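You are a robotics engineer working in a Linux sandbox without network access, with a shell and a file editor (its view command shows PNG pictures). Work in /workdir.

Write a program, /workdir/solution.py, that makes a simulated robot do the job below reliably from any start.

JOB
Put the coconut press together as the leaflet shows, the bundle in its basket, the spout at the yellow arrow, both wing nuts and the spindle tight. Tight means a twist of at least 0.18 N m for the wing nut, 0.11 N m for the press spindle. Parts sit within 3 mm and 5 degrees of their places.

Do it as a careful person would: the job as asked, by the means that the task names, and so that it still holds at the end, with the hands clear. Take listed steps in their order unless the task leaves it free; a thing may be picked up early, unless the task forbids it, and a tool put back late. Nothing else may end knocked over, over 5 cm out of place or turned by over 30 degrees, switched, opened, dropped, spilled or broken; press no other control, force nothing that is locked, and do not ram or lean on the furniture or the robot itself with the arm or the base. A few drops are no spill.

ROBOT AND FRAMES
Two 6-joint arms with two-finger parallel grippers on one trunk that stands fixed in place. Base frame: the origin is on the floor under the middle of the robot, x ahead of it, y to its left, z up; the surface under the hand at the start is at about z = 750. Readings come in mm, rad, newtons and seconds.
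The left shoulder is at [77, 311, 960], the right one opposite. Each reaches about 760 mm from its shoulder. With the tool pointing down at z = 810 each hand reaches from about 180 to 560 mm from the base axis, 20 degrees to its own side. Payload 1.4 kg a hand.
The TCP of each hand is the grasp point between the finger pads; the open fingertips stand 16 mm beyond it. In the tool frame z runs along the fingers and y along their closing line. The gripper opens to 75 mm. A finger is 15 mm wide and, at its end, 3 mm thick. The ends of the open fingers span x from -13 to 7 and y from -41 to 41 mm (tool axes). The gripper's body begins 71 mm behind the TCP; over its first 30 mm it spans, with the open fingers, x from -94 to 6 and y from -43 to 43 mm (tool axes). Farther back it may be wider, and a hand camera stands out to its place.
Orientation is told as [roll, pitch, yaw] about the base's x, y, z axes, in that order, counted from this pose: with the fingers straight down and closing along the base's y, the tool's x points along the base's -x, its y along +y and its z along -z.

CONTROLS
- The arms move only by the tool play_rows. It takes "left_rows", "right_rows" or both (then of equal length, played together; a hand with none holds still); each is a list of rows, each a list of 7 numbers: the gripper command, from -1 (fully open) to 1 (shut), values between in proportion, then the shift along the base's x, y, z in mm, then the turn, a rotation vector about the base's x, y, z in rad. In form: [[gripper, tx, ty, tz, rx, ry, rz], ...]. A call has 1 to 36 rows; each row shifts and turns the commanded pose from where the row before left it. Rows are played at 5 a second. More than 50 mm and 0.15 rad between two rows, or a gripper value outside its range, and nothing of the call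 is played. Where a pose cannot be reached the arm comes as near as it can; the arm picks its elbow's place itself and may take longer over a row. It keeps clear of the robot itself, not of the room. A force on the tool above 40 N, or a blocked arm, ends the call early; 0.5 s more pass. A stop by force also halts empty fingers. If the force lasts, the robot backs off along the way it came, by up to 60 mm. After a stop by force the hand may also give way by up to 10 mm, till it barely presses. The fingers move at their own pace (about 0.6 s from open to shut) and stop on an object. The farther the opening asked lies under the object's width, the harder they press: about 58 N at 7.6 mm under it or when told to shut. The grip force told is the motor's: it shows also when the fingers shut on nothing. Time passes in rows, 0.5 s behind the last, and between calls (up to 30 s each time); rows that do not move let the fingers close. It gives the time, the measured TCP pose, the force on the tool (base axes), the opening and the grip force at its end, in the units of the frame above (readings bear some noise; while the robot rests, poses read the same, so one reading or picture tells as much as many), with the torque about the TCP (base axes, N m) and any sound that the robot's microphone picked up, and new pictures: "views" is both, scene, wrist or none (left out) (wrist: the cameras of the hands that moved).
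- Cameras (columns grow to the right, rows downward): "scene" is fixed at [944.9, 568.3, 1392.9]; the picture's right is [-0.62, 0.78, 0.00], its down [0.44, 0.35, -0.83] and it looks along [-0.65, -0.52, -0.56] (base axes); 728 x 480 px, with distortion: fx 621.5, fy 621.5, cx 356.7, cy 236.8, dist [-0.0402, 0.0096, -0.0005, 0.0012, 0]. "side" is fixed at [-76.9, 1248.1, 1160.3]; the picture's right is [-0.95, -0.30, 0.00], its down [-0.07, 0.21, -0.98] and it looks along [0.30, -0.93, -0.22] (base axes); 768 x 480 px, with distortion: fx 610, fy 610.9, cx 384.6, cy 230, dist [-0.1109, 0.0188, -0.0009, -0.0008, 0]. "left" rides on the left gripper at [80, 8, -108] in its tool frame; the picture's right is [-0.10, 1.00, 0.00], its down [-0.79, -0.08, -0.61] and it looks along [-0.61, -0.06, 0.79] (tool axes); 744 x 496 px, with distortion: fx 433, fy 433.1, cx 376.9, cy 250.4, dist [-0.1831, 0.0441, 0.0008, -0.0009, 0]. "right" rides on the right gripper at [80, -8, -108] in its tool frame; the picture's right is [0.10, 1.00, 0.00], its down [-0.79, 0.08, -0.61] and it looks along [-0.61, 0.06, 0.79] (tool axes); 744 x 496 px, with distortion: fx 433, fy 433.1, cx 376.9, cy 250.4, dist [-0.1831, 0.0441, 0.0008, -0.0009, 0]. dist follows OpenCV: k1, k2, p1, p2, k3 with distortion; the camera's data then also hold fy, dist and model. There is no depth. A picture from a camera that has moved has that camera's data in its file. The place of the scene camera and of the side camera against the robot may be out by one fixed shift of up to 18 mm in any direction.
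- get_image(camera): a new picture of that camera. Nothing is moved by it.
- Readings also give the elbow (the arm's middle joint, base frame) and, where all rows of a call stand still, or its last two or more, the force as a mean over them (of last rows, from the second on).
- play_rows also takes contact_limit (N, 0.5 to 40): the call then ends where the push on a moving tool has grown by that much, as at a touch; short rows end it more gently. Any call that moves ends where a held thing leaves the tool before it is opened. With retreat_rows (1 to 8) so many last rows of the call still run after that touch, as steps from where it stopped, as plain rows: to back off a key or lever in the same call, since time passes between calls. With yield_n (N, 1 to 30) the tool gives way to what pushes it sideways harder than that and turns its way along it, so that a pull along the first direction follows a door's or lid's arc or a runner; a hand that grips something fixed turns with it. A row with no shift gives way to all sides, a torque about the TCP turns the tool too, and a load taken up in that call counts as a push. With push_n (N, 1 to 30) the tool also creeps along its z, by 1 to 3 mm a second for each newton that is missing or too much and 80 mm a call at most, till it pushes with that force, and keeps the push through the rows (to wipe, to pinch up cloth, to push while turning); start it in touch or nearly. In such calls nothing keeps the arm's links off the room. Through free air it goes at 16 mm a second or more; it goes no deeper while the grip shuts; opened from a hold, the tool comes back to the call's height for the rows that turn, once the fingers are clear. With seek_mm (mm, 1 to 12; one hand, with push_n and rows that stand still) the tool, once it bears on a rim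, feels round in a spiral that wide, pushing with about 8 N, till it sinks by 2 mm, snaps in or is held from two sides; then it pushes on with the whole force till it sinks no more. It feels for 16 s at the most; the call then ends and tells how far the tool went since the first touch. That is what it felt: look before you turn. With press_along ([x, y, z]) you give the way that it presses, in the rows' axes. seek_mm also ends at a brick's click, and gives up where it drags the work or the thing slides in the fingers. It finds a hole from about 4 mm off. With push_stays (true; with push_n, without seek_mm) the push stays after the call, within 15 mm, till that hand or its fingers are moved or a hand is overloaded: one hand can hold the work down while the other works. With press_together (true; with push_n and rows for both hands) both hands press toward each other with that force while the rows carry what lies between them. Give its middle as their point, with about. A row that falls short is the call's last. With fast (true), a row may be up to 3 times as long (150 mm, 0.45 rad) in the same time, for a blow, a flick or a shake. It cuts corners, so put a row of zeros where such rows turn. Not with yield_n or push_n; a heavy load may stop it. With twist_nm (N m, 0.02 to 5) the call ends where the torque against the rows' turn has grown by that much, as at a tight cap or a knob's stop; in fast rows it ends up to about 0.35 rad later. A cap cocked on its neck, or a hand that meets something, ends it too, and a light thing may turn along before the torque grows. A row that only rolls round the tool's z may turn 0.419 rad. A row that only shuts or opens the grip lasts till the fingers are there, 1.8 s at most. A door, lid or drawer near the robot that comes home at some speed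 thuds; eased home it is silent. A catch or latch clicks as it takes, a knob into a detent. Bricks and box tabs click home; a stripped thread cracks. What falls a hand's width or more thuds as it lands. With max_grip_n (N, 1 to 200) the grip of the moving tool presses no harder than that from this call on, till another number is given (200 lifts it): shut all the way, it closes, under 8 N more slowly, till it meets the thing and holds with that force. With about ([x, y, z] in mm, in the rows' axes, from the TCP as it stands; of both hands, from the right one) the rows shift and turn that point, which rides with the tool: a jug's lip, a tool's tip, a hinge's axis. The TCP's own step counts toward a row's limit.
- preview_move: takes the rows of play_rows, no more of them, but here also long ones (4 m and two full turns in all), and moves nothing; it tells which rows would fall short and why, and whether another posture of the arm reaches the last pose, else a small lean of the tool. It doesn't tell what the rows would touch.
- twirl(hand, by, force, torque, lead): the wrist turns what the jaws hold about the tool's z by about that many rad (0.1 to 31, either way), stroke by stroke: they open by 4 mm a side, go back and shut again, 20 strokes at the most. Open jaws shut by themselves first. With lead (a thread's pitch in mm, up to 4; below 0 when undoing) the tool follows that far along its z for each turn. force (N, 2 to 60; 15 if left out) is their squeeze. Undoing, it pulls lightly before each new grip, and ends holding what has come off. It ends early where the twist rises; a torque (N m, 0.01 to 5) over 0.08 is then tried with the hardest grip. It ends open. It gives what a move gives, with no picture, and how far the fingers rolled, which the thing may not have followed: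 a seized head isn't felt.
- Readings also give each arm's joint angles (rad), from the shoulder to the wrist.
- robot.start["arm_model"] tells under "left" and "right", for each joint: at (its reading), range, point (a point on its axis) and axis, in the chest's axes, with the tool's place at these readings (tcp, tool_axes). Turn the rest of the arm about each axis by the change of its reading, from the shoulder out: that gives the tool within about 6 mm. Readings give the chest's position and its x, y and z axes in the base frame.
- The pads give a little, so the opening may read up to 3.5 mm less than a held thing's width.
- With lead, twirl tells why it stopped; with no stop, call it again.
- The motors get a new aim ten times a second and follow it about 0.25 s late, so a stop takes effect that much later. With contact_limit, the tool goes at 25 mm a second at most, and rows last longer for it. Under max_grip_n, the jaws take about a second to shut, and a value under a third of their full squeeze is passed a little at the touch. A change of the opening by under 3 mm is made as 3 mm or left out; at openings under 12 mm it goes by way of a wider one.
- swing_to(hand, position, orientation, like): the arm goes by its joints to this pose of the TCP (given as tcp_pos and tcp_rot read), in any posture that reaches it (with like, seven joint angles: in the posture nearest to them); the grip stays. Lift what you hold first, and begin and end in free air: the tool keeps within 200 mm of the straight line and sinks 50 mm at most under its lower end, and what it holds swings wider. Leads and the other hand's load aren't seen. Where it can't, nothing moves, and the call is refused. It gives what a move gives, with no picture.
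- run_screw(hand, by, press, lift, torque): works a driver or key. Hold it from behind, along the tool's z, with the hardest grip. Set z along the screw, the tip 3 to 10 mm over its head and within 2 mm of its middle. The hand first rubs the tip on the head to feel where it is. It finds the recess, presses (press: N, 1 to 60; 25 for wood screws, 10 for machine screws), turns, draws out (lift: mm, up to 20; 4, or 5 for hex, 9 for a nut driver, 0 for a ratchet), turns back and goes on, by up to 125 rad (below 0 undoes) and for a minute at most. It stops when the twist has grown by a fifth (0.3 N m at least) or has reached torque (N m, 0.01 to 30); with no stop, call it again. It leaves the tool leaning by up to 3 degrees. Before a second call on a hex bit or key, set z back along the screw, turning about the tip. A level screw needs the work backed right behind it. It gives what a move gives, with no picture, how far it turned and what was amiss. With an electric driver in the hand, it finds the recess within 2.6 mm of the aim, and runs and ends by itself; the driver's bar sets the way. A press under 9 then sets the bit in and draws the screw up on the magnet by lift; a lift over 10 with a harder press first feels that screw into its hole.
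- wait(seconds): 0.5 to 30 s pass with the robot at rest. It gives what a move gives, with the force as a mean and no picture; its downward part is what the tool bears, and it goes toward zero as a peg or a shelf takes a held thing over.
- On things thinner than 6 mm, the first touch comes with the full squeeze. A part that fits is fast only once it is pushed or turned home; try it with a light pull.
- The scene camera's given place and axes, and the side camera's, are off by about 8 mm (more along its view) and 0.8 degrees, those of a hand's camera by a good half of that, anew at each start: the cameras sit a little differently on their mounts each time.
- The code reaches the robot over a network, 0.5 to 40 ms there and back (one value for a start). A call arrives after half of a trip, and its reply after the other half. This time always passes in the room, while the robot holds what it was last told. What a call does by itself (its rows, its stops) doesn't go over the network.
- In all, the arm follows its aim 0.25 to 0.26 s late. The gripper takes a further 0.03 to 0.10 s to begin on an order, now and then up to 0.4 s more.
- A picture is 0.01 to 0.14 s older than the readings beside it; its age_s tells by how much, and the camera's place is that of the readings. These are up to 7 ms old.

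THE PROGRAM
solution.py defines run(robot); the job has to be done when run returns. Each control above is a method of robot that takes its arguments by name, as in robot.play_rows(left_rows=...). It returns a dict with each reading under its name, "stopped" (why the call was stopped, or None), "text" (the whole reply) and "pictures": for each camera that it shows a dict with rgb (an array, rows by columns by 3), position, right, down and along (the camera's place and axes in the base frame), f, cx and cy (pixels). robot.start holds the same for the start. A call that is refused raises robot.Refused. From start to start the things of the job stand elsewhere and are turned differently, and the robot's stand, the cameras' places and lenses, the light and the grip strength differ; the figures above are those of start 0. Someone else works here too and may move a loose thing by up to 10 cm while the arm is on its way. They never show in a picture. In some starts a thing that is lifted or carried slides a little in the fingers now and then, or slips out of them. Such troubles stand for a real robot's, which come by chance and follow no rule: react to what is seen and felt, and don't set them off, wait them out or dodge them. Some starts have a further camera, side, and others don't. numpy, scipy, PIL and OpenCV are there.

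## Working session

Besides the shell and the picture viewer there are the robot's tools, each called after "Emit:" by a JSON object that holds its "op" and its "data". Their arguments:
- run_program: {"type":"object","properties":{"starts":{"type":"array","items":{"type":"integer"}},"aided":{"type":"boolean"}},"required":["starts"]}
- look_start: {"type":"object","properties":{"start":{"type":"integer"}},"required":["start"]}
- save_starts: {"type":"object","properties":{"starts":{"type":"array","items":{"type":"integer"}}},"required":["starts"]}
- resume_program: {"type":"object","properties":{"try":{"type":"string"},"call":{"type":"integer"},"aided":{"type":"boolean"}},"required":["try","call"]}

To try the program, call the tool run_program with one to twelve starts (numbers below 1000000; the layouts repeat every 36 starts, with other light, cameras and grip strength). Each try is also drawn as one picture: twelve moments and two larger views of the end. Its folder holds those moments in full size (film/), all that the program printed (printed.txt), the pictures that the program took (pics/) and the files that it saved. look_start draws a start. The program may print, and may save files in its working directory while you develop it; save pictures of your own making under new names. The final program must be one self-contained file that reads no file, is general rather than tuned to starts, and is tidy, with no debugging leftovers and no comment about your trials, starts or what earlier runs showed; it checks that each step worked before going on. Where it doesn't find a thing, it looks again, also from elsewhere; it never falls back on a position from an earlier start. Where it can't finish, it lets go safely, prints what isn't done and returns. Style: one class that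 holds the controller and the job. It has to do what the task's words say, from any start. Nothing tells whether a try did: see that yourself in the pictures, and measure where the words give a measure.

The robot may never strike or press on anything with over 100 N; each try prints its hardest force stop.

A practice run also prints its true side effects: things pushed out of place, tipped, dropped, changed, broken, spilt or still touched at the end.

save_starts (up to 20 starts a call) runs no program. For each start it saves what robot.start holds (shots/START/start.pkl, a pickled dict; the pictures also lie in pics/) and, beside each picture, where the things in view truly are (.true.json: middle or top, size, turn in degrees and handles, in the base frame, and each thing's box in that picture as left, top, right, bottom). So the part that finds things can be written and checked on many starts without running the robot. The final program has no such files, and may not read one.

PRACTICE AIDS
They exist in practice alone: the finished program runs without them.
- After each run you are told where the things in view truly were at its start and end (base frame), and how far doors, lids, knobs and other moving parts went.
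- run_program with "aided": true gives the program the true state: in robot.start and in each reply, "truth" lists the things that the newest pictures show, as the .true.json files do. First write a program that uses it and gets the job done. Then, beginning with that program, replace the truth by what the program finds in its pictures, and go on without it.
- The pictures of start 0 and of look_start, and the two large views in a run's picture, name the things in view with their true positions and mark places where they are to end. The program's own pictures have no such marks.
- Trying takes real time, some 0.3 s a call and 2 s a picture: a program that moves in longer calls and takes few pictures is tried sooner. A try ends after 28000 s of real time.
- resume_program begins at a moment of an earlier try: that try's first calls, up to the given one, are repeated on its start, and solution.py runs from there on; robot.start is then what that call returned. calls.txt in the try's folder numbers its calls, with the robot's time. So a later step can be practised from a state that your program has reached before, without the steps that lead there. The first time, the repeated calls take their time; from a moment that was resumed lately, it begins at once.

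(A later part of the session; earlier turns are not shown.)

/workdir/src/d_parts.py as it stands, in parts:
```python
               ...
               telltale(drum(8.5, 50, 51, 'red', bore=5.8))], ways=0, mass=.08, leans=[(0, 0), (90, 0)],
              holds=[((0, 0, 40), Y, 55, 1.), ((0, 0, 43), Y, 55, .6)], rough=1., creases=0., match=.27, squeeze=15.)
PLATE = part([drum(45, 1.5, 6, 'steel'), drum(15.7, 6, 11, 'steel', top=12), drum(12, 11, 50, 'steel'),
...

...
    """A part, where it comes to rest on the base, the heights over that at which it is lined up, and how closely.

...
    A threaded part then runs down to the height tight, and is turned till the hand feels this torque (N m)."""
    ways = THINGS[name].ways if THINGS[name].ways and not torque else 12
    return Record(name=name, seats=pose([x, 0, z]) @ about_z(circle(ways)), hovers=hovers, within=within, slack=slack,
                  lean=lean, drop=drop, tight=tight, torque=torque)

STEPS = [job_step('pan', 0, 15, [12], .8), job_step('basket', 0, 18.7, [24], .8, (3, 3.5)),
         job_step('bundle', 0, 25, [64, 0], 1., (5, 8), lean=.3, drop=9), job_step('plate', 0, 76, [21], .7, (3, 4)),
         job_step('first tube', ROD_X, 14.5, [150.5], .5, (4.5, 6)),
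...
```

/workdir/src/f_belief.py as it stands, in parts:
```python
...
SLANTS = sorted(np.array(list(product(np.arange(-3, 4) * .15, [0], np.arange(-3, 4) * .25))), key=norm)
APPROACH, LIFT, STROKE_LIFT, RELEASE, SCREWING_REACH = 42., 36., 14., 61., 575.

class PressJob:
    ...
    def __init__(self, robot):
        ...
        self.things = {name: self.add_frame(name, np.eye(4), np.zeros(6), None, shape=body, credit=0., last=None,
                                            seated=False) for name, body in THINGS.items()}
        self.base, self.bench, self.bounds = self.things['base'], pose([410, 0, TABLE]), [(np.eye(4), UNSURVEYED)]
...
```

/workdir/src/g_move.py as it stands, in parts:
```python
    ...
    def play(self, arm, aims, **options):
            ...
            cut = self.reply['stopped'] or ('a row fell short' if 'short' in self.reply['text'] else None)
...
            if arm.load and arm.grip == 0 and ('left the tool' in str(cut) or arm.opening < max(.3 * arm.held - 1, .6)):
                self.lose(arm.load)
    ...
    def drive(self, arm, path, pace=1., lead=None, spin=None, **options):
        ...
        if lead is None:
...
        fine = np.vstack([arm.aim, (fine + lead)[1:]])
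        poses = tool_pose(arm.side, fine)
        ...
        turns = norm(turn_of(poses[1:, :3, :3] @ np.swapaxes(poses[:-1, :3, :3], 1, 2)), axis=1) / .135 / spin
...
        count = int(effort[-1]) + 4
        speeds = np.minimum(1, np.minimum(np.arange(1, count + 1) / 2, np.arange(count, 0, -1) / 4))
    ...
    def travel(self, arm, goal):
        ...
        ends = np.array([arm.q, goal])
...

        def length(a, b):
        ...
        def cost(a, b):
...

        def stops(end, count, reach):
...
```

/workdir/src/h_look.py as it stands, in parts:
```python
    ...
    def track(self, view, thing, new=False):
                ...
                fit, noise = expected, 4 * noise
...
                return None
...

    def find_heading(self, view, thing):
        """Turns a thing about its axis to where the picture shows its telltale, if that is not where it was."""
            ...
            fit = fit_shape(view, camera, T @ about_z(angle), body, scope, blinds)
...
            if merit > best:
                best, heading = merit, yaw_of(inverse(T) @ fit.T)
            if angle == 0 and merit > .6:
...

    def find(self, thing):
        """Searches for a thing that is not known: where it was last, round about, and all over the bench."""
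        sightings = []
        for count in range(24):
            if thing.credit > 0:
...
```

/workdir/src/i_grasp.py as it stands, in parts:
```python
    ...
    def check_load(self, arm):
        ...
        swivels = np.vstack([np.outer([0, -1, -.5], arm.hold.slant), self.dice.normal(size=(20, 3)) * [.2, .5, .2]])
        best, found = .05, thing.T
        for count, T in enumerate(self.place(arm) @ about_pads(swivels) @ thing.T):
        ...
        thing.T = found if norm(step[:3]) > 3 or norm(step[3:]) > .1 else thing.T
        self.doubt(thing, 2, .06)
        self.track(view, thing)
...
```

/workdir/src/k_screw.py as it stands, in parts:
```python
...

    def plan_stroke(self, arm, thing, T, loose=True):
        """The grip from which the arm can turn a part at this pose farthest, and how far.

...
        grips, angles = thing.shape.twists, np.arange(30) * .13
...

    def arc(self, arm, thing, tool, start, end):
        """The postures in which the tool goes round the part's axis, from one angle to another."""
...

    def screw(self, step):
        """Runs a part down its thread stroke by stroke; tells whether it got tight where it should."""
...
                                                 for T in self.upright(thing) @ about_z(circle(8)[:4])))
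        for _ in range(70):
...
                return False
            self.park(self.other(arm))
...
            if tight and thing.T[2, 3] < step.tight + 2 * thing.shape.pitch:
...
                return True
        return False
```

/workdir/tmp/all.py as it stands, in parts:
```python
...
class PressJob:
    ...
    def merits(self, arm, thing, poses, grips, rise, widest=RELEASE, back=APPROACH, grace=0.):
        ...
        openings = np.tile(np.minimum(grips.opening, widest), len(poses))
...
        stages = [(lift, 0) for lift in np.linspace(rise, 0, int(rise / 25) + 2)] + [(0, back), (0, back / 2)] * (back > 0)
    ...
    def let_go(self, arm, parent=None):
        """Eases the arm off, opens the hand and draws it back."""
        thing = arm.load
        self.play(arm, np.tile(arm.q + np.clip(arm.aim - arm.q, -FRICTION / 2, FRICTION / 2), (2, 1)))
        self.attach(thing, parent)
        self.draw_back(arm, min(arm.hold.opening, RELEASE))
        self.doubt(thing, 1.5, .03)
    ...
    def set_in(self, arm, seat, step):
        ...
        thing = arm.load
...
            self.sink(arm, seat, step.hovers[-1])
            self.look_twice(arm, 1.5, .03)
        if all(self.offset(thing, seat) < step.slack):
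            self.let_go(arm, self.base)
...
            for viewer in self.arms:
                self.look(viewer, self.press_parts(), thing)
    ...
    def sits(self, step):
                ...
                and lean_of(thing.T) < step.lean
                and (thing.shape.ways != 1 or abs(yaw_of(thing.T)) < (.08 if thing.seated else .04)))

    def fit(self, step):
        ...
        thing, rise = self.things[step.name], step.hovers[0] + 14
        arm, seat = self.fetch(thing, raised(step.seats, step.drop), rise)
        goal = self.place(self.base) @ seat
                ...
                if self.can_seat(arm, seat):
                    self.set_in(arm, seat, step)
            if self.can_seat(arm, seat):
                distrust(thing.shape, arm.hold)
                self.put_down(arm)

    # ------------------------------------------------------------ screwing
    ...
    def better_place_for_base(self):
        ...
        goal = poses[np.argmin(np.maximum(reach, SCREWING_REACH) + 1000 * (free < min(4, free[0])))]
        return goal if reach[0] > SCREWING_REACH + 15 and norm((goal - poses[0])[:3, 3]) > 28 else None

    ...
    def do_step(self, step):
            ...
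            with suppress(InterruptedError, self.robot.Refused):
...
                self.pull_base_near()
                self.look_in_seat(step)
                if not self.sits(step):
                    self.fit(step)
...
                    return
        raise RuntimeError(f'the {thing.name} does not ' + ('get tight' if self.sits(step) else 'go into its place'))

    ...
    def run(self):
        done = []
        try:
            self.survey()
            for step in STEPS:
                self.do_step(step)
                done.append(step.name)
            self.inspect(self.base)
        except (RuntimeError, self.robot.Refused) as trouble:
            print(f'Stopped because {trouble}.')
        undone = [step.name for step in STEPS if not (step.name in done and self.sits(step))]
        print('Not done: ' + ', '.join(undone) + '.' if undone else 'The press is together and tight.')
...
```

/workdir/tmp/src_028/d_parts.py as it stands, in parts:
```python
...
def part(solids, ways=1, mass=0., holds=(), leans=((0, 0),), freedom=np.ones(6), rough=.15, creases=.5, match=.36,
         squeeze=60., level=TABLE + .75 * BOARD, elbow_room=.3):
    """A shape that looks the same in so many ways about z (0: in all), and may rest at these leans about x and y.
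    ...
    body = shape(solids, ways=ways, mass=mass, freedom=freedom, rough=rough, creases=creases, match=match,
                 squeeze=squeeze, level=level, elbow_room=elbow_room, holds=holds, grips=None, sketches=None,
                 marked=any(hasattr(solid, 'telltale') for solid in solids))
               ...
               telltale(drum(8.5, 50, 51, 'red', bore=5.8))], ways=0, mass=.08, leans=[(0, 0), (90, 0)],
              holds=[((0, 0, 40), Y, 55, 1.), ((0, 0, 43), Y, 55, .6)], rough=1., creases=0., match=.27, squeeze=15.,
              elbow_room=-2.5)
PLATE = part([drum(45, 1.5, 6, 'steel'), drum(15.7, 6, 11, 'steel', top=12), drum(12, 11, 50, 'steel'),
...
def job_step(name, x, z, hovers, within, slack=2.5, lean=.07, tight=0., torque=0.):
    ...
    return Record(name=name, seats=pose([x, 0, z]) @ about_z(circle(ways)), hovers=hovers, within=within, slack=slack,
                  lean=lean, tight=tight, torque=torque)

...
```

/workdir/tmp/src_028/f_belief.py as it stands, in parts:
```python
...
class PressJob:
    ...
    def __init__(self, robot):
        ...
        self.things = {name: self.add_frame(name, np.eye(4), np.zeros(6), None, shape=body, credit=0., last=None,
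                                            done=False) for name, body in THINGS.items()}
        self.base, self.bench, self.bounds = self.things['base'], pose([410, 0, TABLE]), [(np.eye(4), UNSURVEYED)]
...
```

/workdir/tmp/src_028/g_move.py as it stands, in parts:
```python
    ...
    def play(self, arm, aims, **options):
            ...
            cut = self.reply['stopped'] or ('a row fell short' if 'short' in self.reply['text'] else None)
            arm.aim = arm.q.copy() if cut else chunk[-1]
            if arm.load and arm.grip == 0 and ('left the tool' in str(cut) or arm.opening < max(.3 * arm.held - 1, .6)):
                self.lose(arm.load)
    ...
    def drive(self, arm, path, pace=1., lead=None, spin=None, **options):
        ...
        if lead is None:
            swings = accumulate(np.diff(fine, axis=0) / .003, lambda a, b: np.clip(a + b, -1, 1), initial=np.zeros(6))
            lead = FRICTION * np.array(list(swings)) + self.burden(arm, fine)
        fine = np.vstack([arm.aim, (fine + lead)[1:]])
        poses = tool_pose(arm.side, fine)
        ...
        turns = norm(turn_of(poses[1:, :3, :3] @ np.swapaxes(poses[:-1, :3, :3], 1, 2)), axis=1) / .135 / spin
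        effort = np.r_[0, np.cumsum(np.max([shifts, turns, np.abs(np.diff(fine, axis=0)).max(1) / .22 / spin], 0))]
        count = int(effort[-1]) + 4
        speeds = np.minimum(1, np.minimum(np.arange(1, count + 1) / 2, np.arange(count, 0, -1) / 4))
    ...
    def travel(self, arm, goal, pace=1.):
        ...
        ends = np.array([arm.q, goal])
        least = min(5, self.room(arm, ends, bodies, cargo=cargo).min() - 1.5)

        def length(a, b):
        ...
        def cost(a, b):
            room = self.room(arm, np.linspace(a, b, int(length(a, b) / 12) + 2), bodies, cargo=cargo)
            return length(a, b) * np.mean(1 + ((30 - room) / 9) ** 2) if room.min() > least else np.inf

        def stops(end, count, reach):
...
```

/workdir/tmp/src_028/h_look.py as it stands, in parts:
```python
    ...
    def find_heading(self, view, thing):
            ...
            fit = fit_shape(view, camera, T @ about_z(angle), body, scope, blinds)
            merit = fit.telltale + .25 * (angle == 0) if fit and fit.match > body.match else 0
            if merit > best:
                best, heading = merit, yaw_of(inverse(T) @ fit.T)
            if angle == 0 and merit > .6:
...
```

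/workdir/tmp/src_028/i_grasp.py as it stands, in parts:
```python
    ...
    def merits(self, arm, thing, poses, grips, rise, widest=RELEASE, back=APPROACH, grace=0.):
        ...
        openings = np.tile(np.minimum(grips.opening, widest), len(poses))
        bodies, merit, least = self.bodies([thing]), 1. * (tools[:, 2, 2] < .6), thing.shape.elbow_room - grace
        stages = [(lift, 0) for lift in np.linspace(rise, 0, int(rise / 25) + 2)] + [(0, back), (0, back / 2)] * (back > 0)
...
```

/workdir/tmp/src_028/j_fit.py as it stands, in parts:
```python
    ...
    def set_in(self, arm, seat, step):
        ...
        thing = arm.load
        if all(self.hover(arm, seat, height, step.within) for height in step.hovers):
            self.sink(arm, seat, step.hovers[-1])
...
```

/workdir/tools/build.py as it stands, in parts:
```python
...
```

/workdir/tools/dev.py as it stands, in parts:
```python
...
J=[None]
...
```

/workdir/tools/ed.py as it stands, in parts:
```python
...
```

```bash
cd /workdir/tools; python3 - <<'E'
from ed import ed
# screwing
s=open('/workdir/src/k_screw.py').read()
a=s.index('    def plan_stroke');b=s.index('    def arc(')
s=s[:a]+'''    def plan_stroke(self, arm, thing, T, loose=True):
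        """The grip from which the arm can turn a part at this pose farthest, and how far.

        Unless the part is sure to be loose, a grip's play counts for little, and the tips of the wings are shunned."""
        grips, angles = thing.shape.twists, np.arange(30) * .13
        grips = subset(grips, np.abs(grips.tool[:, 2, 1]) < (.1 if loose else 1))
        merit = self.merits(arm, thing, T @ about_z(-angles), grips, STROKE_LIFT, back=0, grace=3.3)
        merit = np.minimum.accumulate(merit * (merit > .27)) ** .2 * grips.worth
        if not loose:
            merit *= np.where(angles[:, None] > grips.play, 1, .15) * np.where(grips.width < 30, 1, .25)
        best = merit.sum(0).argmax()
        return Record(grip=subset(grips, best), angle=max(angles * (merit[:, best] > 0)), merit=merit[:, best].sum())

'''+s[b:]
a=s.index('    def screw')
s=s[:a]+'''    def screw(self, step):
        """Runs a part down its thread stroke by stroke; tells whether it got tight where it should."""
        thing, loose = self.things[step.name], True
        arm = max(self.arms, key=lambda arm: sum(self.plan_stroke(arm, thing, T).angle
                                                 for T in self.upright(thing) @ about_z(circle(8)[:4])))
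        for _ in range(70):
            loose = loose and thing.T[2, 3] > step.tight + 1.2 + .6 * thing.shape.pitch
            plan = self.plan_stroke(arm, thing, self.upright(thing), loose)
            if plan.merit < 1.3:
                spare = self.plan_stroke(self.other(arm), thing, self.upright(thing), loose)
                if spare.merit > 1.5 * plan.merit:
                    self.draw_back(arm, plan.grip.opening)
                    arm, plan = self.other(arm), spare
            if plan.angle == 0:
                return False
            self.park(self.other(arm))
            tight = self.regrip(arm, thing, plan.grip) and self.stroke(arm, thing, plan.angle, loose, step.torque)
            self.set_grip(arm, plan.grip.opening)
            if tight and thing.T[2, 3] < step.tight + 2 * thing.shape.pitch:
                self.draw_back(arm, plan.grip.opening)
                return True
        return False
'''
open('/workdir/src/k_screw.py','w').write(s)
ed('g_move','''        effort = np.r_[0, np.cumsum(np.max([shifts, turns, np.abs(np.diff(fine, axis=0)).max(1) / .22 / spin], 0))]
''','''        swings = np.abs(np.diff(fine, axis=0)) / .22 / np.repeat([min(spin, 1.2), spin], 3)
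        effort = np.r_[0, np.cumsum(np.max([shifts, turns, swings.max(1)], 0))]
''','''            swings = accumulate(np.diff(fine, axis=0) / .003, lambda a, b: np.clip(a + b, -1, 1), initial=np.zeros(6))
            lead = FRICTION * np.array(list(swings)) + self.burden(arm, fine)
''','''            senses = accumulate(np.diff(fine, axis=0) / .003, lambda a, b: np.clip(a + b, -1, 1), initial=np.zeros(6))
            lead = FRICTION * np.array(list(senses)) + self.burden(arm, fine)
''','''            arm.aim = arm.q.copy() if cut else chunk[-1]
''','''            arm.aim, idle = arm.q.copy() if cut else chunk[-1], self.other(arm)
            if np.abs(idle.aim - idle.q).max() > .04:  # a stop has put its command where it stands
                idle.aim = idle.q.copy()
''','''        least = min(5, self.room(arm, ends, bodies, cargo=cargo).min() - 1.5)
''','''        room_at_ends = self.room(arm, ends, bodies, cargo=cargo)
''','''            room = self.room(arm, np.linspace(a, b, int(length(a, b) / 12) + 2), bodies, cargo=cargo)
            return length(a, b) * np.mean(1 + ((30 - room) / 9) ** 2) if room.min() > least else np.inf
''','''            q = np.linspace(a, b, int(length(a, b) / 12) + 2)
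            room = self.room(arm, q, bodies, cargo=cargo)
            least = np.minimum(5, (room_at_ends - 1.5 + (length(q[:, None], ends) / 60) ** 2).min(1))
            return length(a, b) * np.mean(1 + ((30 - room) / 9) ** 2) if all(room > least) else np.inf
''')
ed('h_look','''            merit = fit.telltale + .25 * (angle == 0) if fit and fit.match > body.match else 0
            if merit > best:
''','''            merit = fit.telltale if fit and fit.match > body.match else 0
            if angle == 0 and fit and fit.match > body.match:
                merit = .25 + max(merit, np.mean([*fit.votes[fit.edges.telltale]] + [.5] * 10))
            if merit > best:
''','''            elif thing.done or (fit.shown < 1 and not new):''','''            elif thing.seated or (fit.shown < 1 and not new):''')
ed('f_belief','''                                            done=False)''','''                                            seated=False)''')
ed('i_grasp','''        thing = arm.load
        for count in range(4):
''','''        thing = arm.load
        self.park(self.other(arm))
        for count in range(4):
''','''bodies, merit, least = self.bodies([thing]), 1. * (tools[:, 2, 2] < .6), thing.shape.elbow_room - grace''','''bodies, merit, least = self.bodies([thing]), 1. * (tools[:, 2, 2] < .6), .3 - grace''')
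ed('d_parts',''', elbow_room=.3):''','''):''',''' elbow_room=elbow_room,''','',''' squeeze=15.,
              elbow_room=-2.5)''',''' squeeze=15.)''',
'''def job_step(name, x, z, hovers, within, slack=(2.5, 2.5), lean=.07, tight=0., torque=0.):''','''def job_step(name, x, z, hovers, within, slack=(2.5, 2.5), lean=.07, drop=0., tight=0., torque=0.):''',
'''    In its place it may be seen off by slack (mm sideways and upward) and lean (rad).
''','''    In its place it may be seen off by slack (mm sideways and upward) and lean (rad). If the fingers cannot follow
    it all the way, it is let go higher by drop, and the heights count from there.
''','''                  lean=lean, tight=tight''','''                  lean=lean, drop=drop, tight=tight''',
'''job_step('bundle', 0, 25, [73, 7], 1., (5, 10), lean=.3)''','''job_step('bundle', 0, 25, [64, 0], 1., (5, 8), lean=.3, drop=9)''')
ed('j_fit','''        if all(self.hover(arm, seat, height, step.within) for height in step.hovers):
''','''        if all(self.hover(arm, seat, height, step.within) for height in step.hovers) and not step.drop:
''','''            self.let_go(arm, self.base)
''','''            self.let_go(arm, self.base)
            thing.T = raised(thing.T, -step.drop)
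''','''(.08 if thing.done else .04)''','''(.08 if thing.seated else .04)''',
'''self.fetch(thing, step.seats, rise)''','''self.fetch(thing, raised(step.seats, step.drop), rise)''',
'''                    self.set_in(arm, seat, step)
''','''                    self.set_in(arm, seat, step)
            if self.can_seat(arm, seat):
                distrust(thing.shape, arm.hold)
                self.put_down(arm)
''')
ed('l_job','''                self.pull_base_near()
                self.look_in_seat(step)
                if not self.sits(step):
                    self.fit(step)
                if self.sits(step) and (not step.torque or self.screw(step)):
                    return
''','''                thing.seated = False
                self.pull_base_near()
                self.look_in_seat(step)
                if not self.sits(step):
                    self.fit(step)
                thing.seated = self.sits(step)
                if thing.seated and (not step.torque or self.screw(step)):
                    return
''','''        try:
            self.survey()
''','''        done = []
        try:
            self.survey()
''','''                self.things[step.name].done = True
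''','''                done.append(step.name)
''','''(self.things[step.name].done and self.sits(step))''','''(step.name in done and self.sits(step))''')
ed('tools/mock.py',"t.T[2,3]=s.step.seats[0][2,3]","t.T[2,3]=s.step.seats[0][2,3]+s.step.drop")
E
grep -n "\.done\|elbow_room" ../src/*.py *.py | head; grep -n "def raised" -A4 ../src/a_geom.py; python3 build.py dev full;  cat > /tmp/w.py <<'E'
import sys;sys.path.insert(0,'/workdir/tools')
from t import *
for s in (0,7,10,15,18,19,21,22,23,31,32):
    j,st=setup(s,'bundle');t=j.things['bundle'];o=[]
    if j.better_place_for_base() is not None: j.base.T=j.better_place_for_base()
    for d in (0,6,9,12):
        p=j.plan_grip(t,j.place(j.base)@raised(st.seats,d),87-d,LIFT,.1);o.append('%.2f%s'%(p.merit,'' if p.stopover is None else '>') if p else None)
    print(s,o)
E
python3 /tmp/w.py 2>&1 | head -20
```

```text
81:def raised(T, height):
82-    return pose(np.multiply.outer(height, Z)) @ T
83-
84-
85-def about_z(angles):
1961 lines
Traceback (most recent call last):
  File "/tmp/w.py", line 7, in <module>
    p=j.plan_grip(t,j.place(j.base)@raised(st.seats,d),87-d,LIFT,.1);o.append('%.2f%s'%(p.merit,'' if p.stopover is None else '>') if p else None)
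  File "/workdir/tools/mock.py", line 27, in plan_grip
    s.notes+=(str(p.grip.slant) if norm(p.grip.slant) else '')+' %s:%s%.2f%s'%(t.name.split()[-1][:3],p.arm.name[0],p.merit,'' if p.stopover is None else '>');return p
    ^^^^^^^
AttributeError: 'Mock' object has no attribute 'notes'. Did you mean: 'rates'?
```

```bash
cd /workdir/tools; sed -i "s/t=j.things\['bundle'\];o=\[\]/t=j.things['bundle'];o=[];j.notes=''/" /tmp/w.py; python3 /tmp/w.py 2>&1 | head -20
```

```text
0 ['0.44', '0.44', '0.71', '0.78']
7 ['0.27', '0.48', '0.63', '0.73']
10 ['0.29', '0.55', '0.72', '0.72']
15 ['0.46', '0.47', '0.74', '0.79']
18 ['0.33', '0.51', '0.72', '0.72']
19 ['0.16>', '0.14', '0.36', '0.60']
21 ['0.30', '0.53', '0.72', '0.72']
22 ['0.25>', '0.25>', '0.39>', '0.15']
23 ['0.31', '0.55', '0.72', '0.72']
31 ['0.04>', '0.17', '0.33', '0.57']
32 ['0.30', '0.56', '0.72', '0.72']
```

```bash
cd /workdir/tools; python3 - <<'E'
from ed import ed
ed('d_parts','''[64, 0], 1., (5, 8), lean=.3, drop=9)''','''[62, 0], 1., (5, 9), lean=.3, drop=11)''')
s=open('/workdir/src/i_grasp.py').read()
a=s.index('        best, found = .05, thing.T');b=s.index('        self.doubt(thing, 2, .06)')
s=s[:a]+'''        self.refit(view, thing, about_pads(swivels) @ thing.T, sigmas(3, .08), .05)
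'''+s[b:]
open('/workdir/src/i_grasp.py','w').write(s)
ed('h_look','''    def find_heading(self''','''    def refit(self, view, thing, guesses, deviations, least):
        """Tries these poses for a thing and moves it to the one that matches best; tells whether any matches."""
        before, best, found = thing.T, least, thing.T
        for count, guess in enumerate(guesses):
            thing.T = guess
            fit = fit_shape(view, self.place(view.arm.camera), self.place(thing), thing.shape,
                            np.diag(deviations ** 2) * (1 + count % 3), self.blinds(view.arm, [thing]))
            if fit and fit.margin * fit.shown > best + .05 * (count > 0):
                best, found = fit.margin * fit.shown, inverse(self.place(thing.parent)) @ fit.T
            if best > least + .2:
                break
        step = step_between(before, found) * thing.shape.freedom
        thing.T = nudged(before, step) if norm(step[:3]) > 3 or norm(step[3:]) > .1 else before
        return best > least

    def find_heading(self''','''    def find(self, thing):
        """Searches for a thing that is not known: where it was last, round about, and all over the bench."""
        sightings = []
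''','''    def find_press(self):
        """Searches for the base about where it was, as the parts on it hide too much for a search at large."""
        for _ in range(8):
            spot = self.place(self.base)[:3, 3] + self.dice.normal(size=3) * 30
            arm = self.nearer_arm(spot)
            self.go_and_see(arm, spot, 330, self.press_parts())
            view, steps = self.picture(arm), self.dice.normal(size=(40, 6)) * np.linspace(0, sigmas(50, .4) * FLAT, 40)
            if self.refit(view, self.base, nudged(self.base.T, steps), sigmas([9, 9, 2], [.01, .01, .08]), .15):
                self.doubt(self.base, 10, .1)
                self.base.credit = .5 if self.track(view, self.base) else 0.
            if self.base.credit > 0:
                return

    def find(self, thing):
        """Searches for a thing that is not known: where it was last, round about, and all over the bench."""
        sightings = []
        if thing is self.base and thing.credit <= 0 and len(self.press_parts()) > 1:
            self.find_press()
''')
ed('f_belief','42., 36., 14., 61., 575.','42., 36., 14., 61., 560.')
ed('l_job','SCREWING_REACH + 15','SCREWING_REACH + 25')
E
python3 build.py dev full; cat > /tmp/w.py <<'E'
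import sys;sys.path.insert(0,'/workdir/tools')
from t import *
import glob
r=Ideal(21);j=J[0]=Dev(Spy(r))
for run,lo in(('21',990),('20',684)):
  for f in [f for f in sorted(glob.glob('/workdir/runs/029_start%s/s*.pkl'%run)) if int(f[-8:-4])>lo][:9]:
    p,n=j.load(f);p=dict(p,rgb=cv2.imdecode(p['rgb'],1)[...,::-1]);v=prepare(p,getattr(j,n));t0=time.time()
    steps=j.dice.normal(size=(40, 6)) * np.linspace(0, sigmas(50, .4) * FLAT, 40)
    ok=j.refit(v,j.base,nudged(j.base.T,steps),sigmas([9,9,2],[.01,.01,.08]),.15)
    print(run,f[-8:-4],ok,j.base.T[:3,3],'%.0f'%(57.3*yaw_of(j.base.T)),'%.1fs'%(time.time()-t0))
E
python3 /tmp/w.py 2>&1 | head -30
```

```text
1982 lines
21 0991 True [482.27  75.97 750.09] -40 5.6s
21 0993 False [479.59  33.12 750.09] -11 4.9s
21 0995 True [496.41  93.09 750.08] -39 6.2s
21 0997 True [484.69  77.94 750.07] -39 5.8s
21 0999 True [483.14  75.04 750.07] -39 6.0s
21 1001 True [483.7   76.17 750.07] -39 1.4s
21 1003 True [482.76  75.13 750.07] -39 5.1s
21 1005 False [479.7   32.84 750.07] -11 0.1s
21 1007 False [479.69  32.85 750.07] -11 0.1s
20 0686 False [475.13  83.53 749.98] -90 5.1s
20 0689 False [475.09  83.53 749.97] -90 3.0s
20 0691 True [493.76  15.27 749.97] -103 3.6s
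20 0693 False [475.08  83.52 749.97] -90 3.5s
20 0696 False [475.07  83.52 749.97] -90 5.4s
20 0699 False [475.07  83.52 749.98] -90 3.7s
20 0701 True [493.08  14.79 750.  ] -103 0.0s
20 0703 False [492.83  14.73 750.03] -103 0.1s
20 0706 False [492.82  14.73 750.04] -103 0.1s
```

```bash
cd /workdir/tools; (WD=w0 python3 mock.py 21 0 2>&1 | tail -6 | cut -c1-200) & (WD=w1 python3 mock.py 19 26 2>&1 | tail -6 | cut -c1-200); wait; python3 build.py dev full; grep -c "no free path" ../tmp/w?/log.txt; cp -r ../src ../tmp/src_030
```

```text
The press is together and tight.
19 t894 cpu39 pics179  bas:r0.97 pan:l0.20 bas:r0.97 bun:l0.49 pla:l0.78 tub:r0.90 tub:r0.63 bea:r0.70 nut:r0.43 nut:r0.18 spi:r0.29 [8, 20, 15]
The press is together and tight.
26 t840 cpu59 pics178  pan:l0.25 bas:l0.97 bun:l0.78 pla:l1.00 tub:r0.90 tub:r0.78 bea:r0.72 nut:r0.78 nut:r0.00> nut:r0.11> nut:r0.21 spi:r0.25 [9, 11, 13]
The press is together and tight.
21 t973 cpu47 pics193  pan:l0.27> pan:l0.76 bas:l0.98 bun:l0.72 pla:l0.81 tub:r0.63 tub:r0.78 bea:r0.26 nut:r0.24> nut:l0.45 nut:r0.28 spi:r0.09> spi:r0.18 [16, 10, 16]
The press is together and tight.
0 t890 cpu56 pics182  pan:l0.45 bas:l0.97 bun:l0.78 pla:l0.99 tub:r0.71 tub:r0.90 bea:r0.72 nut:r0.24> nut:l0.62 nut:r0.47 spi:r0.19> spi:r0.35 [15, 8, 14]
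1982 lines
../tmp/w0/log.txt:0
../tmp/w1/log.txt:0
```

Emit:
{"op": "run_program", "data": {"starts": [19,20,21,23,0,8,16,26,32,24,27,67], "aided": true}}

```text
start 19: the program ran to its end; ended at 1630 s after 1006 calls; force stops 0; side effects: none; picture: runs/030_start19/film.png
truly, at the start (base frame, mm): press base middle [541.0, -59.0, 830.0], turned -176.0 degrees; spouted drip pan middle [551.0, 248.0, 770.0], turned -154.0 degrees; punched press basket middle [356.0, 127.0, 793.0], turned -15.0 degrees; grated coconut bundle middle [365.0, 297.0, 784.0], turned -30.0 degrees; pressing plate middle [489.0, 362.0, 783.0], turned -84.0 degrees; spacer tube middle [577.0, -283.0, 815.0], turned -101.0 degrees; spacer tube middle [566.0, -342.0, 815.0], turned -101.0 degrees; cross beam middle [480.0, -494.0, 769.0], turned -178.0 degrees; wing nut middle [348.0, -255.0, 770.0], turned -8.0 degrees; wing nut middle [354.0, -392.0, 770.0], turned 101.0 degrees; press spindle middle [451.0, -390.0, 769.0], turned -19.0 degrees; coconut press parts board middle [473.0, -349.0, 769.0], turned -101.0 degrees; coconut press parts board middle [482.0, 279.0, 754.0], turned -84.0 degrees
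truly, at the end (base frame, mm): press base middle [490.0, -62.0, 830.0], turned -172.0 degrees; spouted drip pan middle [489.0, -49.0, 777.0], turned -172.0 degrees; punched press basket middle [491.0, -62.0, 806.0], turned 18.0 degrees; grated coconut bundle middle [489.0, -62.0, 800.0], turned -53.0 degrees; pressing plate middle [492.0, -61.0, 851.0], turned -77.0 degrees; spacer tube middle [575.0, -49.0, 822.0], turned -143.0 degrees; spacer tube middle [406.0, -73.0, 822.0], turned -7.0 degrees; cross beam middle [490.0, -61.0, 891.0], turned -172.0 degrees; wing nut middle [574.0, -50.0, 909.0], turned -75.0 degrees; wing nut middle [406.0, -73.0, 909.0], turned 75.0 degrees; press spindle middle [490.0, -61.0, 919.0], turned 99.0 degrees; coconut press parts board middle [473.0, -349.0, 769.0], turned -101.0 degrees; coconut press parts board middle [482.0, 279.0, 754.0], turned -84.0 degrees
The press is together and tight.

start 20: the program ran to its end; ended at 1405 s after 813 calls; force stops 0; side effects: none; picture: runs/030_start20/film.png
truly, at the start (base frame, mm): press base middle [475.0, 87.0, 830.0], turned -90.0 degrees; spouted drip pan middle [530.0, 292.0, 770.0], turned -88.0 degrees; punched press basket middle [285.0, 355.0, 795.0], turned -115.0 degrees; grated coconut bundle middle [324.0, 507.0, 784.0], turned 13.0 degrees; pressing plate middle [464.0, 523.0, 783.0], turned 20.0 degrees; spacer tube middle [521.0, -148.0, 815.0], turned -92.0 degrees; spacer tube middle [518.0, -208.0, 815.0], turned -92.0 degrees; cross beam middle [419.0, -155.0, 770.0], turned -87.0 degrees; wing nut middle [255.0, -137.0, 760.0], turned -105.0 degrees; wing nut middle [353.0, -306.0, 770.0], turned -135.0 degrees; press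 spindle middle [597.0, -263.0, 761.0], turned -176.0 degrees; coconut press parts board middle [425.0, 403.0, 754.0], turned -87.0 degrees; coconut press parts board middle [428.0, -229.0, 769.0], turned -92.0 degrees
truly, at the end (base frame, mm): press base middle [475.0, 87.0, 830.0], turned -90.0 degrees; spouted drip pan middle [463.0, 87.0, 777.0], turned -89.0 degrees; punched press basket middle [476.0, 87.0, 806.0], turned -170.0 degrees; grated coconut bundle middle [474.0, 86.0, 800.0], turned 42.0 degrees; pressing plate middle [477.0, 88.0, 851.0], turned 30.0 degrees; spacer tube middle [475.0, 172.0, 822.0], turned -46.0 degrees; spacer tube middle [476.0, 1.0, 822.0], turned -33.0 degrees; cross beam middle [476.0, 87.0, 891.0], turned -89.0 degrees; wing nut middle [475.0, 172.0, 909.0], turned 70.0 degrees; wing nut middle [476.0, 2.0, 909.0], turned -106.0 degrees; press spindle middle [476.0, 87.0, 919.0], turned 0.0 degrees; coconut press parts board middle [425.0, 403.0, 754.0], turned -87.0 degrees; coconut press parts board middle [428.0, -229.0, 769.0], turned -92.0 degrees
The press is together and tight.

start 21: the program ran to its end; ended at 664 s after 393 calls; force stops 0; side effects: none; picture: runs/030_start21/film.png
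truly, at the start (base frame, mm): press base middle [477.0, 37.0, 830.0], turned -11.0 degrees; spouted drip pan middle [541.0, 225.0, 770.0], turned -101.0 degrees; punched press basket middle [360.0, 208.0, 793.0], turned 73.0 degrees; grated coconut bundle middle [350.0, 380.0, 784.0], turned -133.0 degrees; pressing plate middle [575.0, 477.0, 782.0], turned -35.0 degrees; spacer tube middle [555.0, -190.0, 815.0], turned -90.0 degrees; spacer tube middle [554.0, -250.0, 815.0], turned -90.0 degrees; cross beam middle [509.0, -212.0, 770.0], turned 92.0 degrees; wing nut middle [350.0, -256.0, 770.0], turned -29.0 degrees; wing nut middle [354.0, -400.0, 770.0], turned -82.0 degrees; press spindle middle [599.0, -345.0, 769.0], turned -7.0 degrees; coconut press parts board middle [490.0, 335.0, 754.0], turned -93.0 degrees; coconut press parts board middle [464.0, -275.0, 769.0], turned -90.0 degrees
truly, at the end (base frame, mm): press base middle [477.0, 37.0, 830.0], turned -11.0 degrees; spouted drip pan middle [474.0, 25.0, 777.0], turned -14.0 degrees; punched press basket middle [477.0, 37.0, 806.0], turned -122.0 degrees; grated coconut bundle middle [477.0, 37.0, 800.0], turned -170.0 degrees; pressing plate middle [477.0, 37.0, 851.0], turned -15.0 degrees; spacer tube middle [561.0, 20.0, 822.0], turned -1.0 degrees; spacer tube middle [395.0, 54.0, 822.0], turned -56.0 degrees; cross beam middle [478.0, 37.0, 891.0], turned -11.0 degrees; wing nut middle [350.0, -256.0, 770.0], turned -29.0 degrees; wing nut middle [354.0, -400.0, 770.0], turned -82.0 degrees; press spindle middle [598.0, -345.0, 769.0], turned -7.0 degrees; coconut press parts board middle [490.0, 335.0, 754.0], turned -93.0 degrees; coconut press parts board middle [464.0, -275.0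, 769.0], turned -90.0 degrees
Stopped because the first nut could not be picked up.
Not done: first nut, second nut, spindle.

start 23: the program ran to its end; ended at 235 s after 95 calls; force stops 1, the hardest at 40 N; side effects: press basket on the floor; picture: runs/030_start23/film.png
truly, at the start (base frame, mm): press base middle [537.0, 10.0, 830.0], turned 176.0 degrees; spouted drip pan middle [517.0, 232.0, 770.0], turned -163.0 degrees; punched press basket middle [340.0, 264.0, 795.0], turned -68.0 degrees; grated coconut bundle middle [361.0, 454.0, 784.0], turned 135.0 degrees; pressing plate middle [486.0, 465.0, 782.0], turned 54.0 degrees; spacer tube middle [565.0, -177.0, 815.0], turned -90.0 degrees; spacer tube middle [565.0, -237.0, 815.0], turned -90.0 degrees; cross beam middle [395.0, -400.0, 770.0], turned 7.0 degrees; wing nut middle [361.0, -114.0, 765.0], turned -120.0 degrees; wing nut middle [348.0, -259.0, 770.0], turned -141.0 degrees; press spindle middle [559.0, -360.0, 769.0], turned 68.0 degrees; coconut press parts board middle [476.0, 322.0, 754.0], turned -93.0 degrees; coconut press parts board middle [475.0, -262.0, 769.0], turned -90.0 degrees
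truly, at the end (base frame, mm): press base middle [400.0, 305.0, 838.0], turned 114.0 degrees; spouted drip pan middle [583.0, 286.0, 770.0], turned 156.0 degrees; punched press basket middle [271.0, 239.0, 50.0], turned -100.0 degrees; grated coconut bundle middle [403.0, 551.0, 778.0], turned 118.0 degrees; pressing plate middle [502.0, 503.0, 775.0], turned 50.0 degrees; spacer tube middle [565.0, -177.0, 815.0], turned -90.0 degrees; spacer tube middle [565.0, -237.0, 815.0], turned -90.0 degrees; cross beam middle [395.0, -400.0, 770.0], turned 7.0 degrees; wing nut middle [361.0, -114.0, 765.0], turned -120.0 degrees; wing nut middle [348.0, -259.0, 770.0], turned -141.0 degrees; press spindle middle [559.0, -360.0, 769.0], turned 68.0 degrees; coconut press parts board middle [476.0, 307.0, 754.0], turned -94.0 degrees; coconut press parts board middle [475.0, -262.0, 769.0], turned -90.0 degrees
Stopped because the base is nowhere to be seen.
Not done: pan, basket, bundle, plate, first tube, second tube, beam, first nut, second nut, spindle.

start 0: the program ran to its end; ended at 1716 s after 1070 calls; force stops 0; side effects: none; picture: runs/030_start0/film.png
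truly, at the start (base frame, mm): press base middle [390.0, 26.0, 830.0], turned 18.0 degrees; spouted drip pan middle [469.0, 241.0, 770.0], turned -70.0 degrees; punched press basket middle [294.0, 282.0, 795.0], turned 101.0 degrees; grated coconut bundle middle [225.0, 395.0, 784.0], turned -132.0 degrees; pressing plate middle [405.0, 471.0, 783.0], turned 98.0 degrees; spacer tube middle [461.0, -179.0, 815.0], turned -83.0 degrees; spacer tube middle [469.0, -239.0, 815.0], turned -83.0 degrees; cross beam middle [527.0, -202.0, 770.0], turned -79.0 degrees; wing nut middle [269.0, -248.0, 770.0], turned -149.0 degrees; wing nut middle [280.0, -373.0, 770.0], turned 165.0 degrees; press spindle middle [454.0, -357.0, 769.0], turned 51.0 degrees; coconut press parts board middle [384.0, 326.0, 754.0], turned -86.0 degrees; coconut press parts board middle [383.0, -275.0, 769.0], turned -83.0 degrees
truly, at the end (base frame, mm): press base middle [390.0, 26.0, 830.0], turned 18.0 degrees; spouted drip pan middle [394.0, 13.0, 777.0], turned 19.0 degrees; punched press basket middle [390.0, 26.0, 806.0], turned 141.0 degrees; grated coconut bundle middle [389.0, 27.0, 800.0], turned 143.0 degrees; pressing plate middle [389.0, 25.0, 851.0], turned -154.0 degrees; spacer tube middle [309.0, 0.0, 822.0], turned 26.0 degrees; spacer tube middle [471.0, 53.0, 822.0], turned 18.0 degrees; cross beam middle [390.0, 27.0, 891.0], turned 18.0 degrees; wing nut middle [309.0, -1.0, 909.0], turned -92.0 degrees; wing nut middle [471.0, 53.0, 909.0], turned -93.0 degrees; press spindle middle [390.0, 27.0, 919.0], turned -11.0 degrees; coconut press parts board middle [384.0, 326.0, 754.0], turned -86.0 degrees; coconut press parts board middle [383.0, -275.0, 769.0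], turned -83.0 degrees
The press is together and tight.

start 8: the program ran to its end; ended at 1526 s after 902 calls; force stops 0; side effects: none; picture: runs/030_start8/film.png
truly, at the start (base frame, mm): press base middle [513.0, 92.0, 830.0], turned 40.0 degrees; spouted drip pan middle [621.0, 351.0, 770.0], turned 116.0 degrees; punched press basket middle [385.0, 314.0, 795.0], turned -78.0 degrees; grated coconut bundle middle [395.0, 478.0, 784.0], turned -51.0 degrees; pressing plate middle [509.0, 516.0, 783.0], turned -165.0 degrees; spacer tube middle [631.0, -125.0, 815.0], turned -86.0 degrees; spacer tube middle [635.0, -185.0, 815.0], turned -86.0 degrees; cross beam middle [513.0, -317.0, 770.0], turned -94.0 degrees; wing nut middle [478.0, -163.0, 770.0], turned 61.0 degrees; wing nut middle [364.0, -210.0, 762.0], turned 117.0 degrees; press spindle middle [596.0, -355.0, 765.0], turned -92.0 degrees; coconut press parts board middle [521.0, 410.0, 754.0], turned -86.0 degrees; coconut press parts board middle [547.0, -216.0, 769.0], turned -86.0 degrees
truly, at the end (base frame, mm): press base middle [513.0, 92.0, 830.0], turned 40.0 degrees; spouted drip pan middle [521.0, 83.0, 777.0], turned 40.0 degrees; punched press basket middle [512.0, 92.0, 806.0], turned -16.0 degrees; grated coconut bundle middle [515.0, 92.0, 800.0], turned -38.0 degrees; pressing plate middle [513.0, 92.0, 851.0], turned 134.0 degrees; spacer tube middle [578.0, 146.0, 822.0], turned -82.0 degrees; spacer tube middle [448.0, 38.0, 822.0], turned -92.0 degrees; cross beam middle [513.0, 93.0, 891.0], turned -140.0 degrees; wing nut middle [578.0, 147.0, 909.0], turned 70.0 degrees; wing nut middle [447.0, 38.0, 909.0], turned 169.0 degrees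; press spindle middle [513.0, 93.0, 919.0], turned 99.0 degrees; coconut press parts board middle [520.0, 410.0, 754.0], turned -86.0 degrees; coconut press parts board middle [547.0, -216.0, 769.0], turned -86.0 degrees
The press is together and tight.

start 16: the program ran to its end; ended at 1294 s after 710 calls; force stops 0; side effects: none; picture: runs/030_start16/film.png
truly, at the start (base frame, mm): press base middle [402.0, -311.0, 830.0], turned 141.0 degrees; spouted drip pan middle [629.0, -136.0, 770.0], turned 155.0 degrees; punched press basket middle [455.0, -59.0, 795.0], turned -117.0 degrees; grated coconut bundle middle [576.0, 146.0, 781.0], turned 6.0 degrees; pressing plate middle [726.0, 28.0, 782.0], turned -38.0 degrees; spacer tube middle [312.0, -469.0, 815.0], turned -133.0 degrees; spacer tube middle [271.0, -512.0, 815.0], turned -133.0 degrees; cross beam middle [120.0, -608.0, 767.0], turned -42.0 degrees; wing nut middle [202.0, -505.0, 770.0], turned -84.0 degrees; press spindle middle [202.0, -578.0, 799.0], turned -43.0 degrees; coconut press parts board middle [188.0, -468.0, 769.0], turned -133.0 degrees; coconut press leaflet middle [562.0, -548.0, 883.0], turned -141.0 degrees
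truly, at the end (base frame, mm): press base middle [402.0, -311.0, 830.0], turned 141.0 degrees; spouted drip pan middle [410.0, -302.0, 777.0], turned 141.0 degrees; punched press basket middle [402.0, -311.0, 806.0], turned 127.0 degrees; grated coconut bundle middle [402.0, -313.0, 800.0], turned -134.0 degrees; pressing plate middle [402.0, -310.0, 851.0], turned -35.0 degrees; spacer tube middle [337.0, -258.0, 822.0], turned -147.0 degrees; spacer tube middle [468.0, -365.0, 822.0], turned -166.0 degrees; cross beam middle [402.0, -312.0, 891.0], turned -40.0 degrees; wing nut middle [336.0, -257.0, 909.0], turned 151.0 degrees; wing nut middle [468.0, -365.0, 909.0], turned 90.0 degrees; press spindle middle [402.0, -312.0, 919.0], turned 51.0 degrees; coconut press parts board middle [188.0, -468.0, 769.0], turned -133.0 degrees; coconut press leaflet middle [562.0, -548.0, 883.0], turned -141.0 degrees
The press is together and tight.

start 26: the program ran to its end; ended at 965 s after 574 calls; force stops 0; side effects: none; picture: runs/030_start26/film.png
truly, at the start (base frame, mm): press base middle [358.0, 44.0, 830.0], turned -173.0 degrees; spouted drip pan middle [438.0, 300.0, 770.0], turned 54.0 degrees; punched press basket middle [241.0, 298.0, 795.0], turned 175.0 degrees; grated coconut bundle middle [233.0, 447.0, 784.0], turned 174.0 degrees; pressing plate middle [426.0, 461.0, 783.0], turned 9.0 degrees; spacer tube middle [471.0, -169.0, 815.0], turned -86.0 degrees; spacer tube middle [475.0, -229.0, 815.0], turned -86.0 degrees; cross beam middle [329.0, -223.0, 770.0], turned -108.0 degrees; wing nut middle [201.0, -245.0, 759.0], turned 102.0 degrees; wing nut middle [292.0, -393.0, 770.0], turned 59.0 degrees;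 press spindle middle [508.0, -384.0, 767.0], turned -123.0 degrees; coconut press parts board middle [375.0, 337.0, 754.0], turned -90.0 degrees; coconut press parts board middle [387.0, -260.0, 769.0], turned -86.0 degrees; coconut press leaflet middle [676.0, -29.0, 883.0], turned -91.0 degrees
truly, at the end (base frame, mm): press base middle [358.0, 44.0, 830.0], turned -173.0 degrees; spouted drip pan middle [357.0, 55.0, 777.0], turned -173.0 degrees; punched press basket middle [359.0, 43.0, 806.0], turned -139.0 degrees; grated coconut bundle middle [358.0, 43.0, 800.0], turned 72.0 degrees; pressing plate middle [358.0, 44.0, 851.0], turned 152.0 degrees; spacer tube middle [275.0, 33.0, 822.0], turned -112.0 degrees; spacer tube middle [443.0, 54.0, 822.0], turned -69.0 degrees; cross beam middle [358.0, 43.0, 891.0], turned -173.0 degrees; wing nut middle [274.0, 33.0, 909.0], turned 15.0 degrees; press spindle middle [508.0, -384.0, 767.0], turned -123.0 degrees; coconut press parts board middle [375.0, 337.0, 754.0], turned -90.0 degrees; coconut press parts board middle [387.0, -260.0, 769.0], turned -86.0 degrees
Stopped because the second nut is nowhere to be seen.
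Not done: second nut, spindle.

start 32: the program ran to its end; ended at 1562 s after 885 calls; force stops 0; side effects: none; picture: runs/030_start32/film.png
truly, at the start (base frame, mm): press base middle [568.0, -4.0, 830.0], turned -1.0 degrees; spouted drip pan middle [568.0, 260.0, 770.0], turned -55.0 degrees; punched press basket middle [360.0, 193.0, 794.0], turned 133.0 degrees; grated coconut bundle middle [337.0, 453.0, 784.0], turned 69.0 degrees; pressing plate middle [490.0, 419.0, 783.0], turned -90.0 degrees; spacer tube middle [565.0, -177.0, 815.0], turned -90.0 degrees; spacer tube middle [565.0, -237.0, 815.0], turned -90.0 degrees; cross beam middle [636.0, -307.0, 769.0], turned -81.0 degrees; wing nut middle [292.0, -127.0, 760.0], turned -84.0 degrees; wing nut middle [407.0, -311.0, 770.0], turned 0.0 degrees; press spindle middle [535.0, -346.0, 769.0], turned -166.0 degrees; coconut press parts board middle [475.0, 337.0, 754.0], turned -90.0 degrees; coconut press parts board middle [475.0, -262.0, 769.0], turned -90.0 degrees
truly, at the end (base frame, mm): press base middle [471.0, -8.0, 830.0], turned -8.0 degrees; spouted drip pan middle [469.0, -19.0, 777.0], turned -8.0 degrees; punched press basket middle [470.0, -7.0, 806.0], turned -108.0 degrees; grated coconut bundle middle [473.0, -9.0, 800.0], turned 78.0 degrees; pressing plate middle [471.0, -7.0, 851.0], turned 159.0 degrees; spacer tube middle [556.0, -19.0, 822.0], turned -134.0 degrees; spacer tube middle [387.0, 4.0, 822.0], turned -107.0 degrees; cross beam middle [472.0, -7.0, 891.0], turned -8.0 degrees; wing nut middle [387.0, 4.0, 909.0], turned 92.0 degrees; wing nut middle [555.0, -19.0, 909.0], turned 92.0 degrees; press spindle middle [472.0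, -7.0, 919.0], turned 113.0 degrees; coconut press parts board middle [475.0, 337.0, 754.0], turned -90.0 degrees; coconut press parts board middle [475.0, -262.0, 769.0], turned -90.0 degrees
The press is together and tight.

start 24: the program ran to its end; ended at 1226 s after 695 calls; force stops 0; side effects: none; picture: runs/030_start24/film.png
truly, at the start (base frame, mm): press base middle [359.0, -78.0, 830.0], turned 97.0 degrees; spouted drip pan middle [419.0, 157.0, 770.0], turned -176.0 degrees; punched press basket middle [246.0, 187.0, 795.0], turned 104.0 degrees; grated coconut bundle middle [341.0, 382.0, 782.0], turned 46.0 degrees; pressing plate middle [478.0, 327.0, 783.0], turned 101.0 degrees; spacer tube middle [438.0, -297.0, 815.0], turned -87.0 degrees; spacer tube middle [440.0, -357.0, 815.0], turned -87.0 degrees; cross beam middle [385.0, -462.0, 770.0], turned -82.0 degrees; wing nut middle [293.0, -321.0, 770.0], turned 20.0 degrees; wing nut middle [254.0, -391.0, 770.0], turned 139.0 degrees; press spindle middle [479.0, -505.0, 769.0], turned 87.0 degrees; coconut press parts board middle [352.0, -386.0, 769.0], turned -87.0 degrees; coconut press parts board middle [367.0, 237.0, 754.0], turned -90.0 degrees; coconut press leaflet middle [685.0, -87.0, 883.0], turned -83.0 degrees
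truly, at the end (base frame, mm): press base middle [359.0, -78.0, 830.0], turned 97.0 degrees; spouted drip pan middle [372.0, -75.0, 777.0], turned 97.0 degrees; punched press basket middle [358.0, -76.0, 806.0], turned 165.0 degrees; grated coconut bundle middle [356.0, -74.0, 800.0], turned -105.0 degrees; pressing plate middle [359.0, -78.0, 851.0], turned 87.0 degrees; spacer tube middle [370.0, -161.0, 822.0], turned 175.0 degrees; spacer tube middle [349.0, 7.0, 822.0], turned -91.0 degrees; cross beam middle [358.0, -77.0, 891.0], turned 97.0 degrees; wing nut middle [349.0, 7.0, 909.0], turned 108.0 degrees; wing nut middle [370.0, -162.0, 909.0], turned -73.0 degrees; press spindle middle [358.0, -77.0, 919.0], turned 157.0 degrees; coconut press parts board middle [352.0, -386.0, 769.0], turned -87.0 degrees; coconut press parts board middle [367.0, 237.0, 754.0], turned -90.0 degrees
The press is together and tight.

start 27: the program ran to its end; ended at 1310 s after 760 calls; force stops 0; side effects: none; picture: runs/030_start27/film.png
truly, at the start (base frame, mm): press base middle [416.0, 46.0, 830.0], turned -93.0 degrees; spouted drip pan middle [500.0, 257.0, 770.0], turned 177.0 degrees; punched press basket middle [244.0, 257.0, 795.0], turned 1.0 degrees; grated coconut bundle middle [204.0, 461.0, 781.0], turned 178.0 degrees; pressing plate middle [435.0, 465.0, 783.0], turned -8.0 degrees; spacer tube middle [443.0, -173.0, 815.0], turned -79.0 degrees; spacer tube middle [455.0, -232.0, 815.0], turned -79.0 degrees; cross beam middle [352.0, -209.0, 770.0], turned -71.0 degrees; wing nut middle [230.0, -340.0, 770.0], turned -79.0 degrees; wing nut middle [297.0, -400.0, 770.0], turned -71.0 degrees; press spindle middle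 [523.0, -346.0, 769.0], turned -4.0 degrees; coconut press parts board middle [368.0, 355.0, 754.0], turned -94.0 degrees; coconut press parts board middle [371.0, -274.0, 769.0], turned -79.0 degrees; coconut press leaflet middle [698.0, -20.0, 883.0], turned -93.0 degrees
truly, at the end (base frame, mm): press base middle [416.0, 46.0, 830.0], turned -93.0 degrees; spouted drip pan middle [404.0, 46.0, 777.0], turned -92.0 degrees; punched press basket middle [416.0, 46.0, 806.0], turned 4.0 degrees; grated coconut bundle middle [414.0, 45.0, 800.0], turned 159.0 degrees; pressing plate middle [417.0, 47.0, 851.0], turned -177.0 degrees; spacer tube middle [420.0, 131.0, 822.0], turned -61.0 degrees; spacer tube middle [412.0, -39.0, 822.0], turned -9.0 degrees; cross beam middle [416.0, 46.0, 891.0], turned -93.0 degrees; wing nut middle [420.0, 131.0, 909.0], turned 91.0 degrees; wing nut middle [411.0, -39.0, 909.0], turned 4.0 degrees; press spindle middle [416.0, 46.0, 919.0], turned 58.0 degrees; coconut press parts board middle [368.0, 355.0, 754.0], turned -94.0 degrees; coconut press parts board middle [371.0, -274.0, 769.0], turned -79.0 degrees
The press is together and tight.

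start 67: the program ran to its end; ended at 1586 s after 933 calls; force stops 0; side effects: none; picture: runs/030_start67/film.png
truly, at the start (base frame, mm): press base middle [561.0, -71.0, 830.0], turned 9.0 degrees; spouted drip pan middle [540.0, 180.0, 770.0], turned 111.0 degrees; punched press basket middle [377.0, 87.0, 794.0], turned 4.0 degrees; grated coconut bundle middle [361.0, 287.0, 784.0], turned 119.0 degrees; pressing plate middle [537.0, 387.0, 782.0], turned -143.0 degrees; spacer tube middle [549.0, -306.0, 815.0], turned -77.0 degrees; spacer tube middle [563.0, -365.0, 815.0], turned -77.0 degrees; cross beam middle [452.0, -351.0, 770.0], turned -101.0 degrees; wing nut middle [358.0, -428.0, 770.0], turned -75.0 degrees; wing nut middle [428.0, -504.0, 770.0], turned -8.0 degrees; press spindle middle [615.0, -477.0, 769.0], turned 8.0 degrees; coconut press parts board middle [475.0, 237.0, 754.0], turned -90.0 degrees; coconut press parts board middle [481.0, -409.0, 769.0], turned -77.0 degrees
truly, at the end (base frame, mm): press base middle [490.0, -79.0, 830.0], turned 13.0 degrees; spouted drip pan middle [494.0, -91.0, 777.0], turned 14.0 degrees; punched press basket middle [491.0, -78.0, 806.0], turned 45.0 degrees; grated coconut bundle middle [486.0, -76.0, 800.0], turned 131.0 degrees; pressing plate middle [491.0, -79.0, 851.0], turned 112.0 degrees; spacer tube middle [573.0, -60.0, 822.0], turned -101.0 degrees; spacer tube middle [408.0, -98.0, 822.0], turned -12.0 degrees; cross beam middle [490.0, -80.0, 891.0], turned 13.0 degrees; wing nut middle [573.0, -60.0, 909.0], turned -6.0 degrees; wing nut middle [407.0, -99.0, 909.0], turned 83.0 degrees; press spindle middle [490.0, -80.0, 919.0], turned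 102.0 degrees; coconut press parts board middle [481.0, -409.0, 769.0], turned -77.0 degrees; coconut press parts board middle [475.0, 237.0, 754.0], turned -90.0 degrees
The press is together and tight.
```

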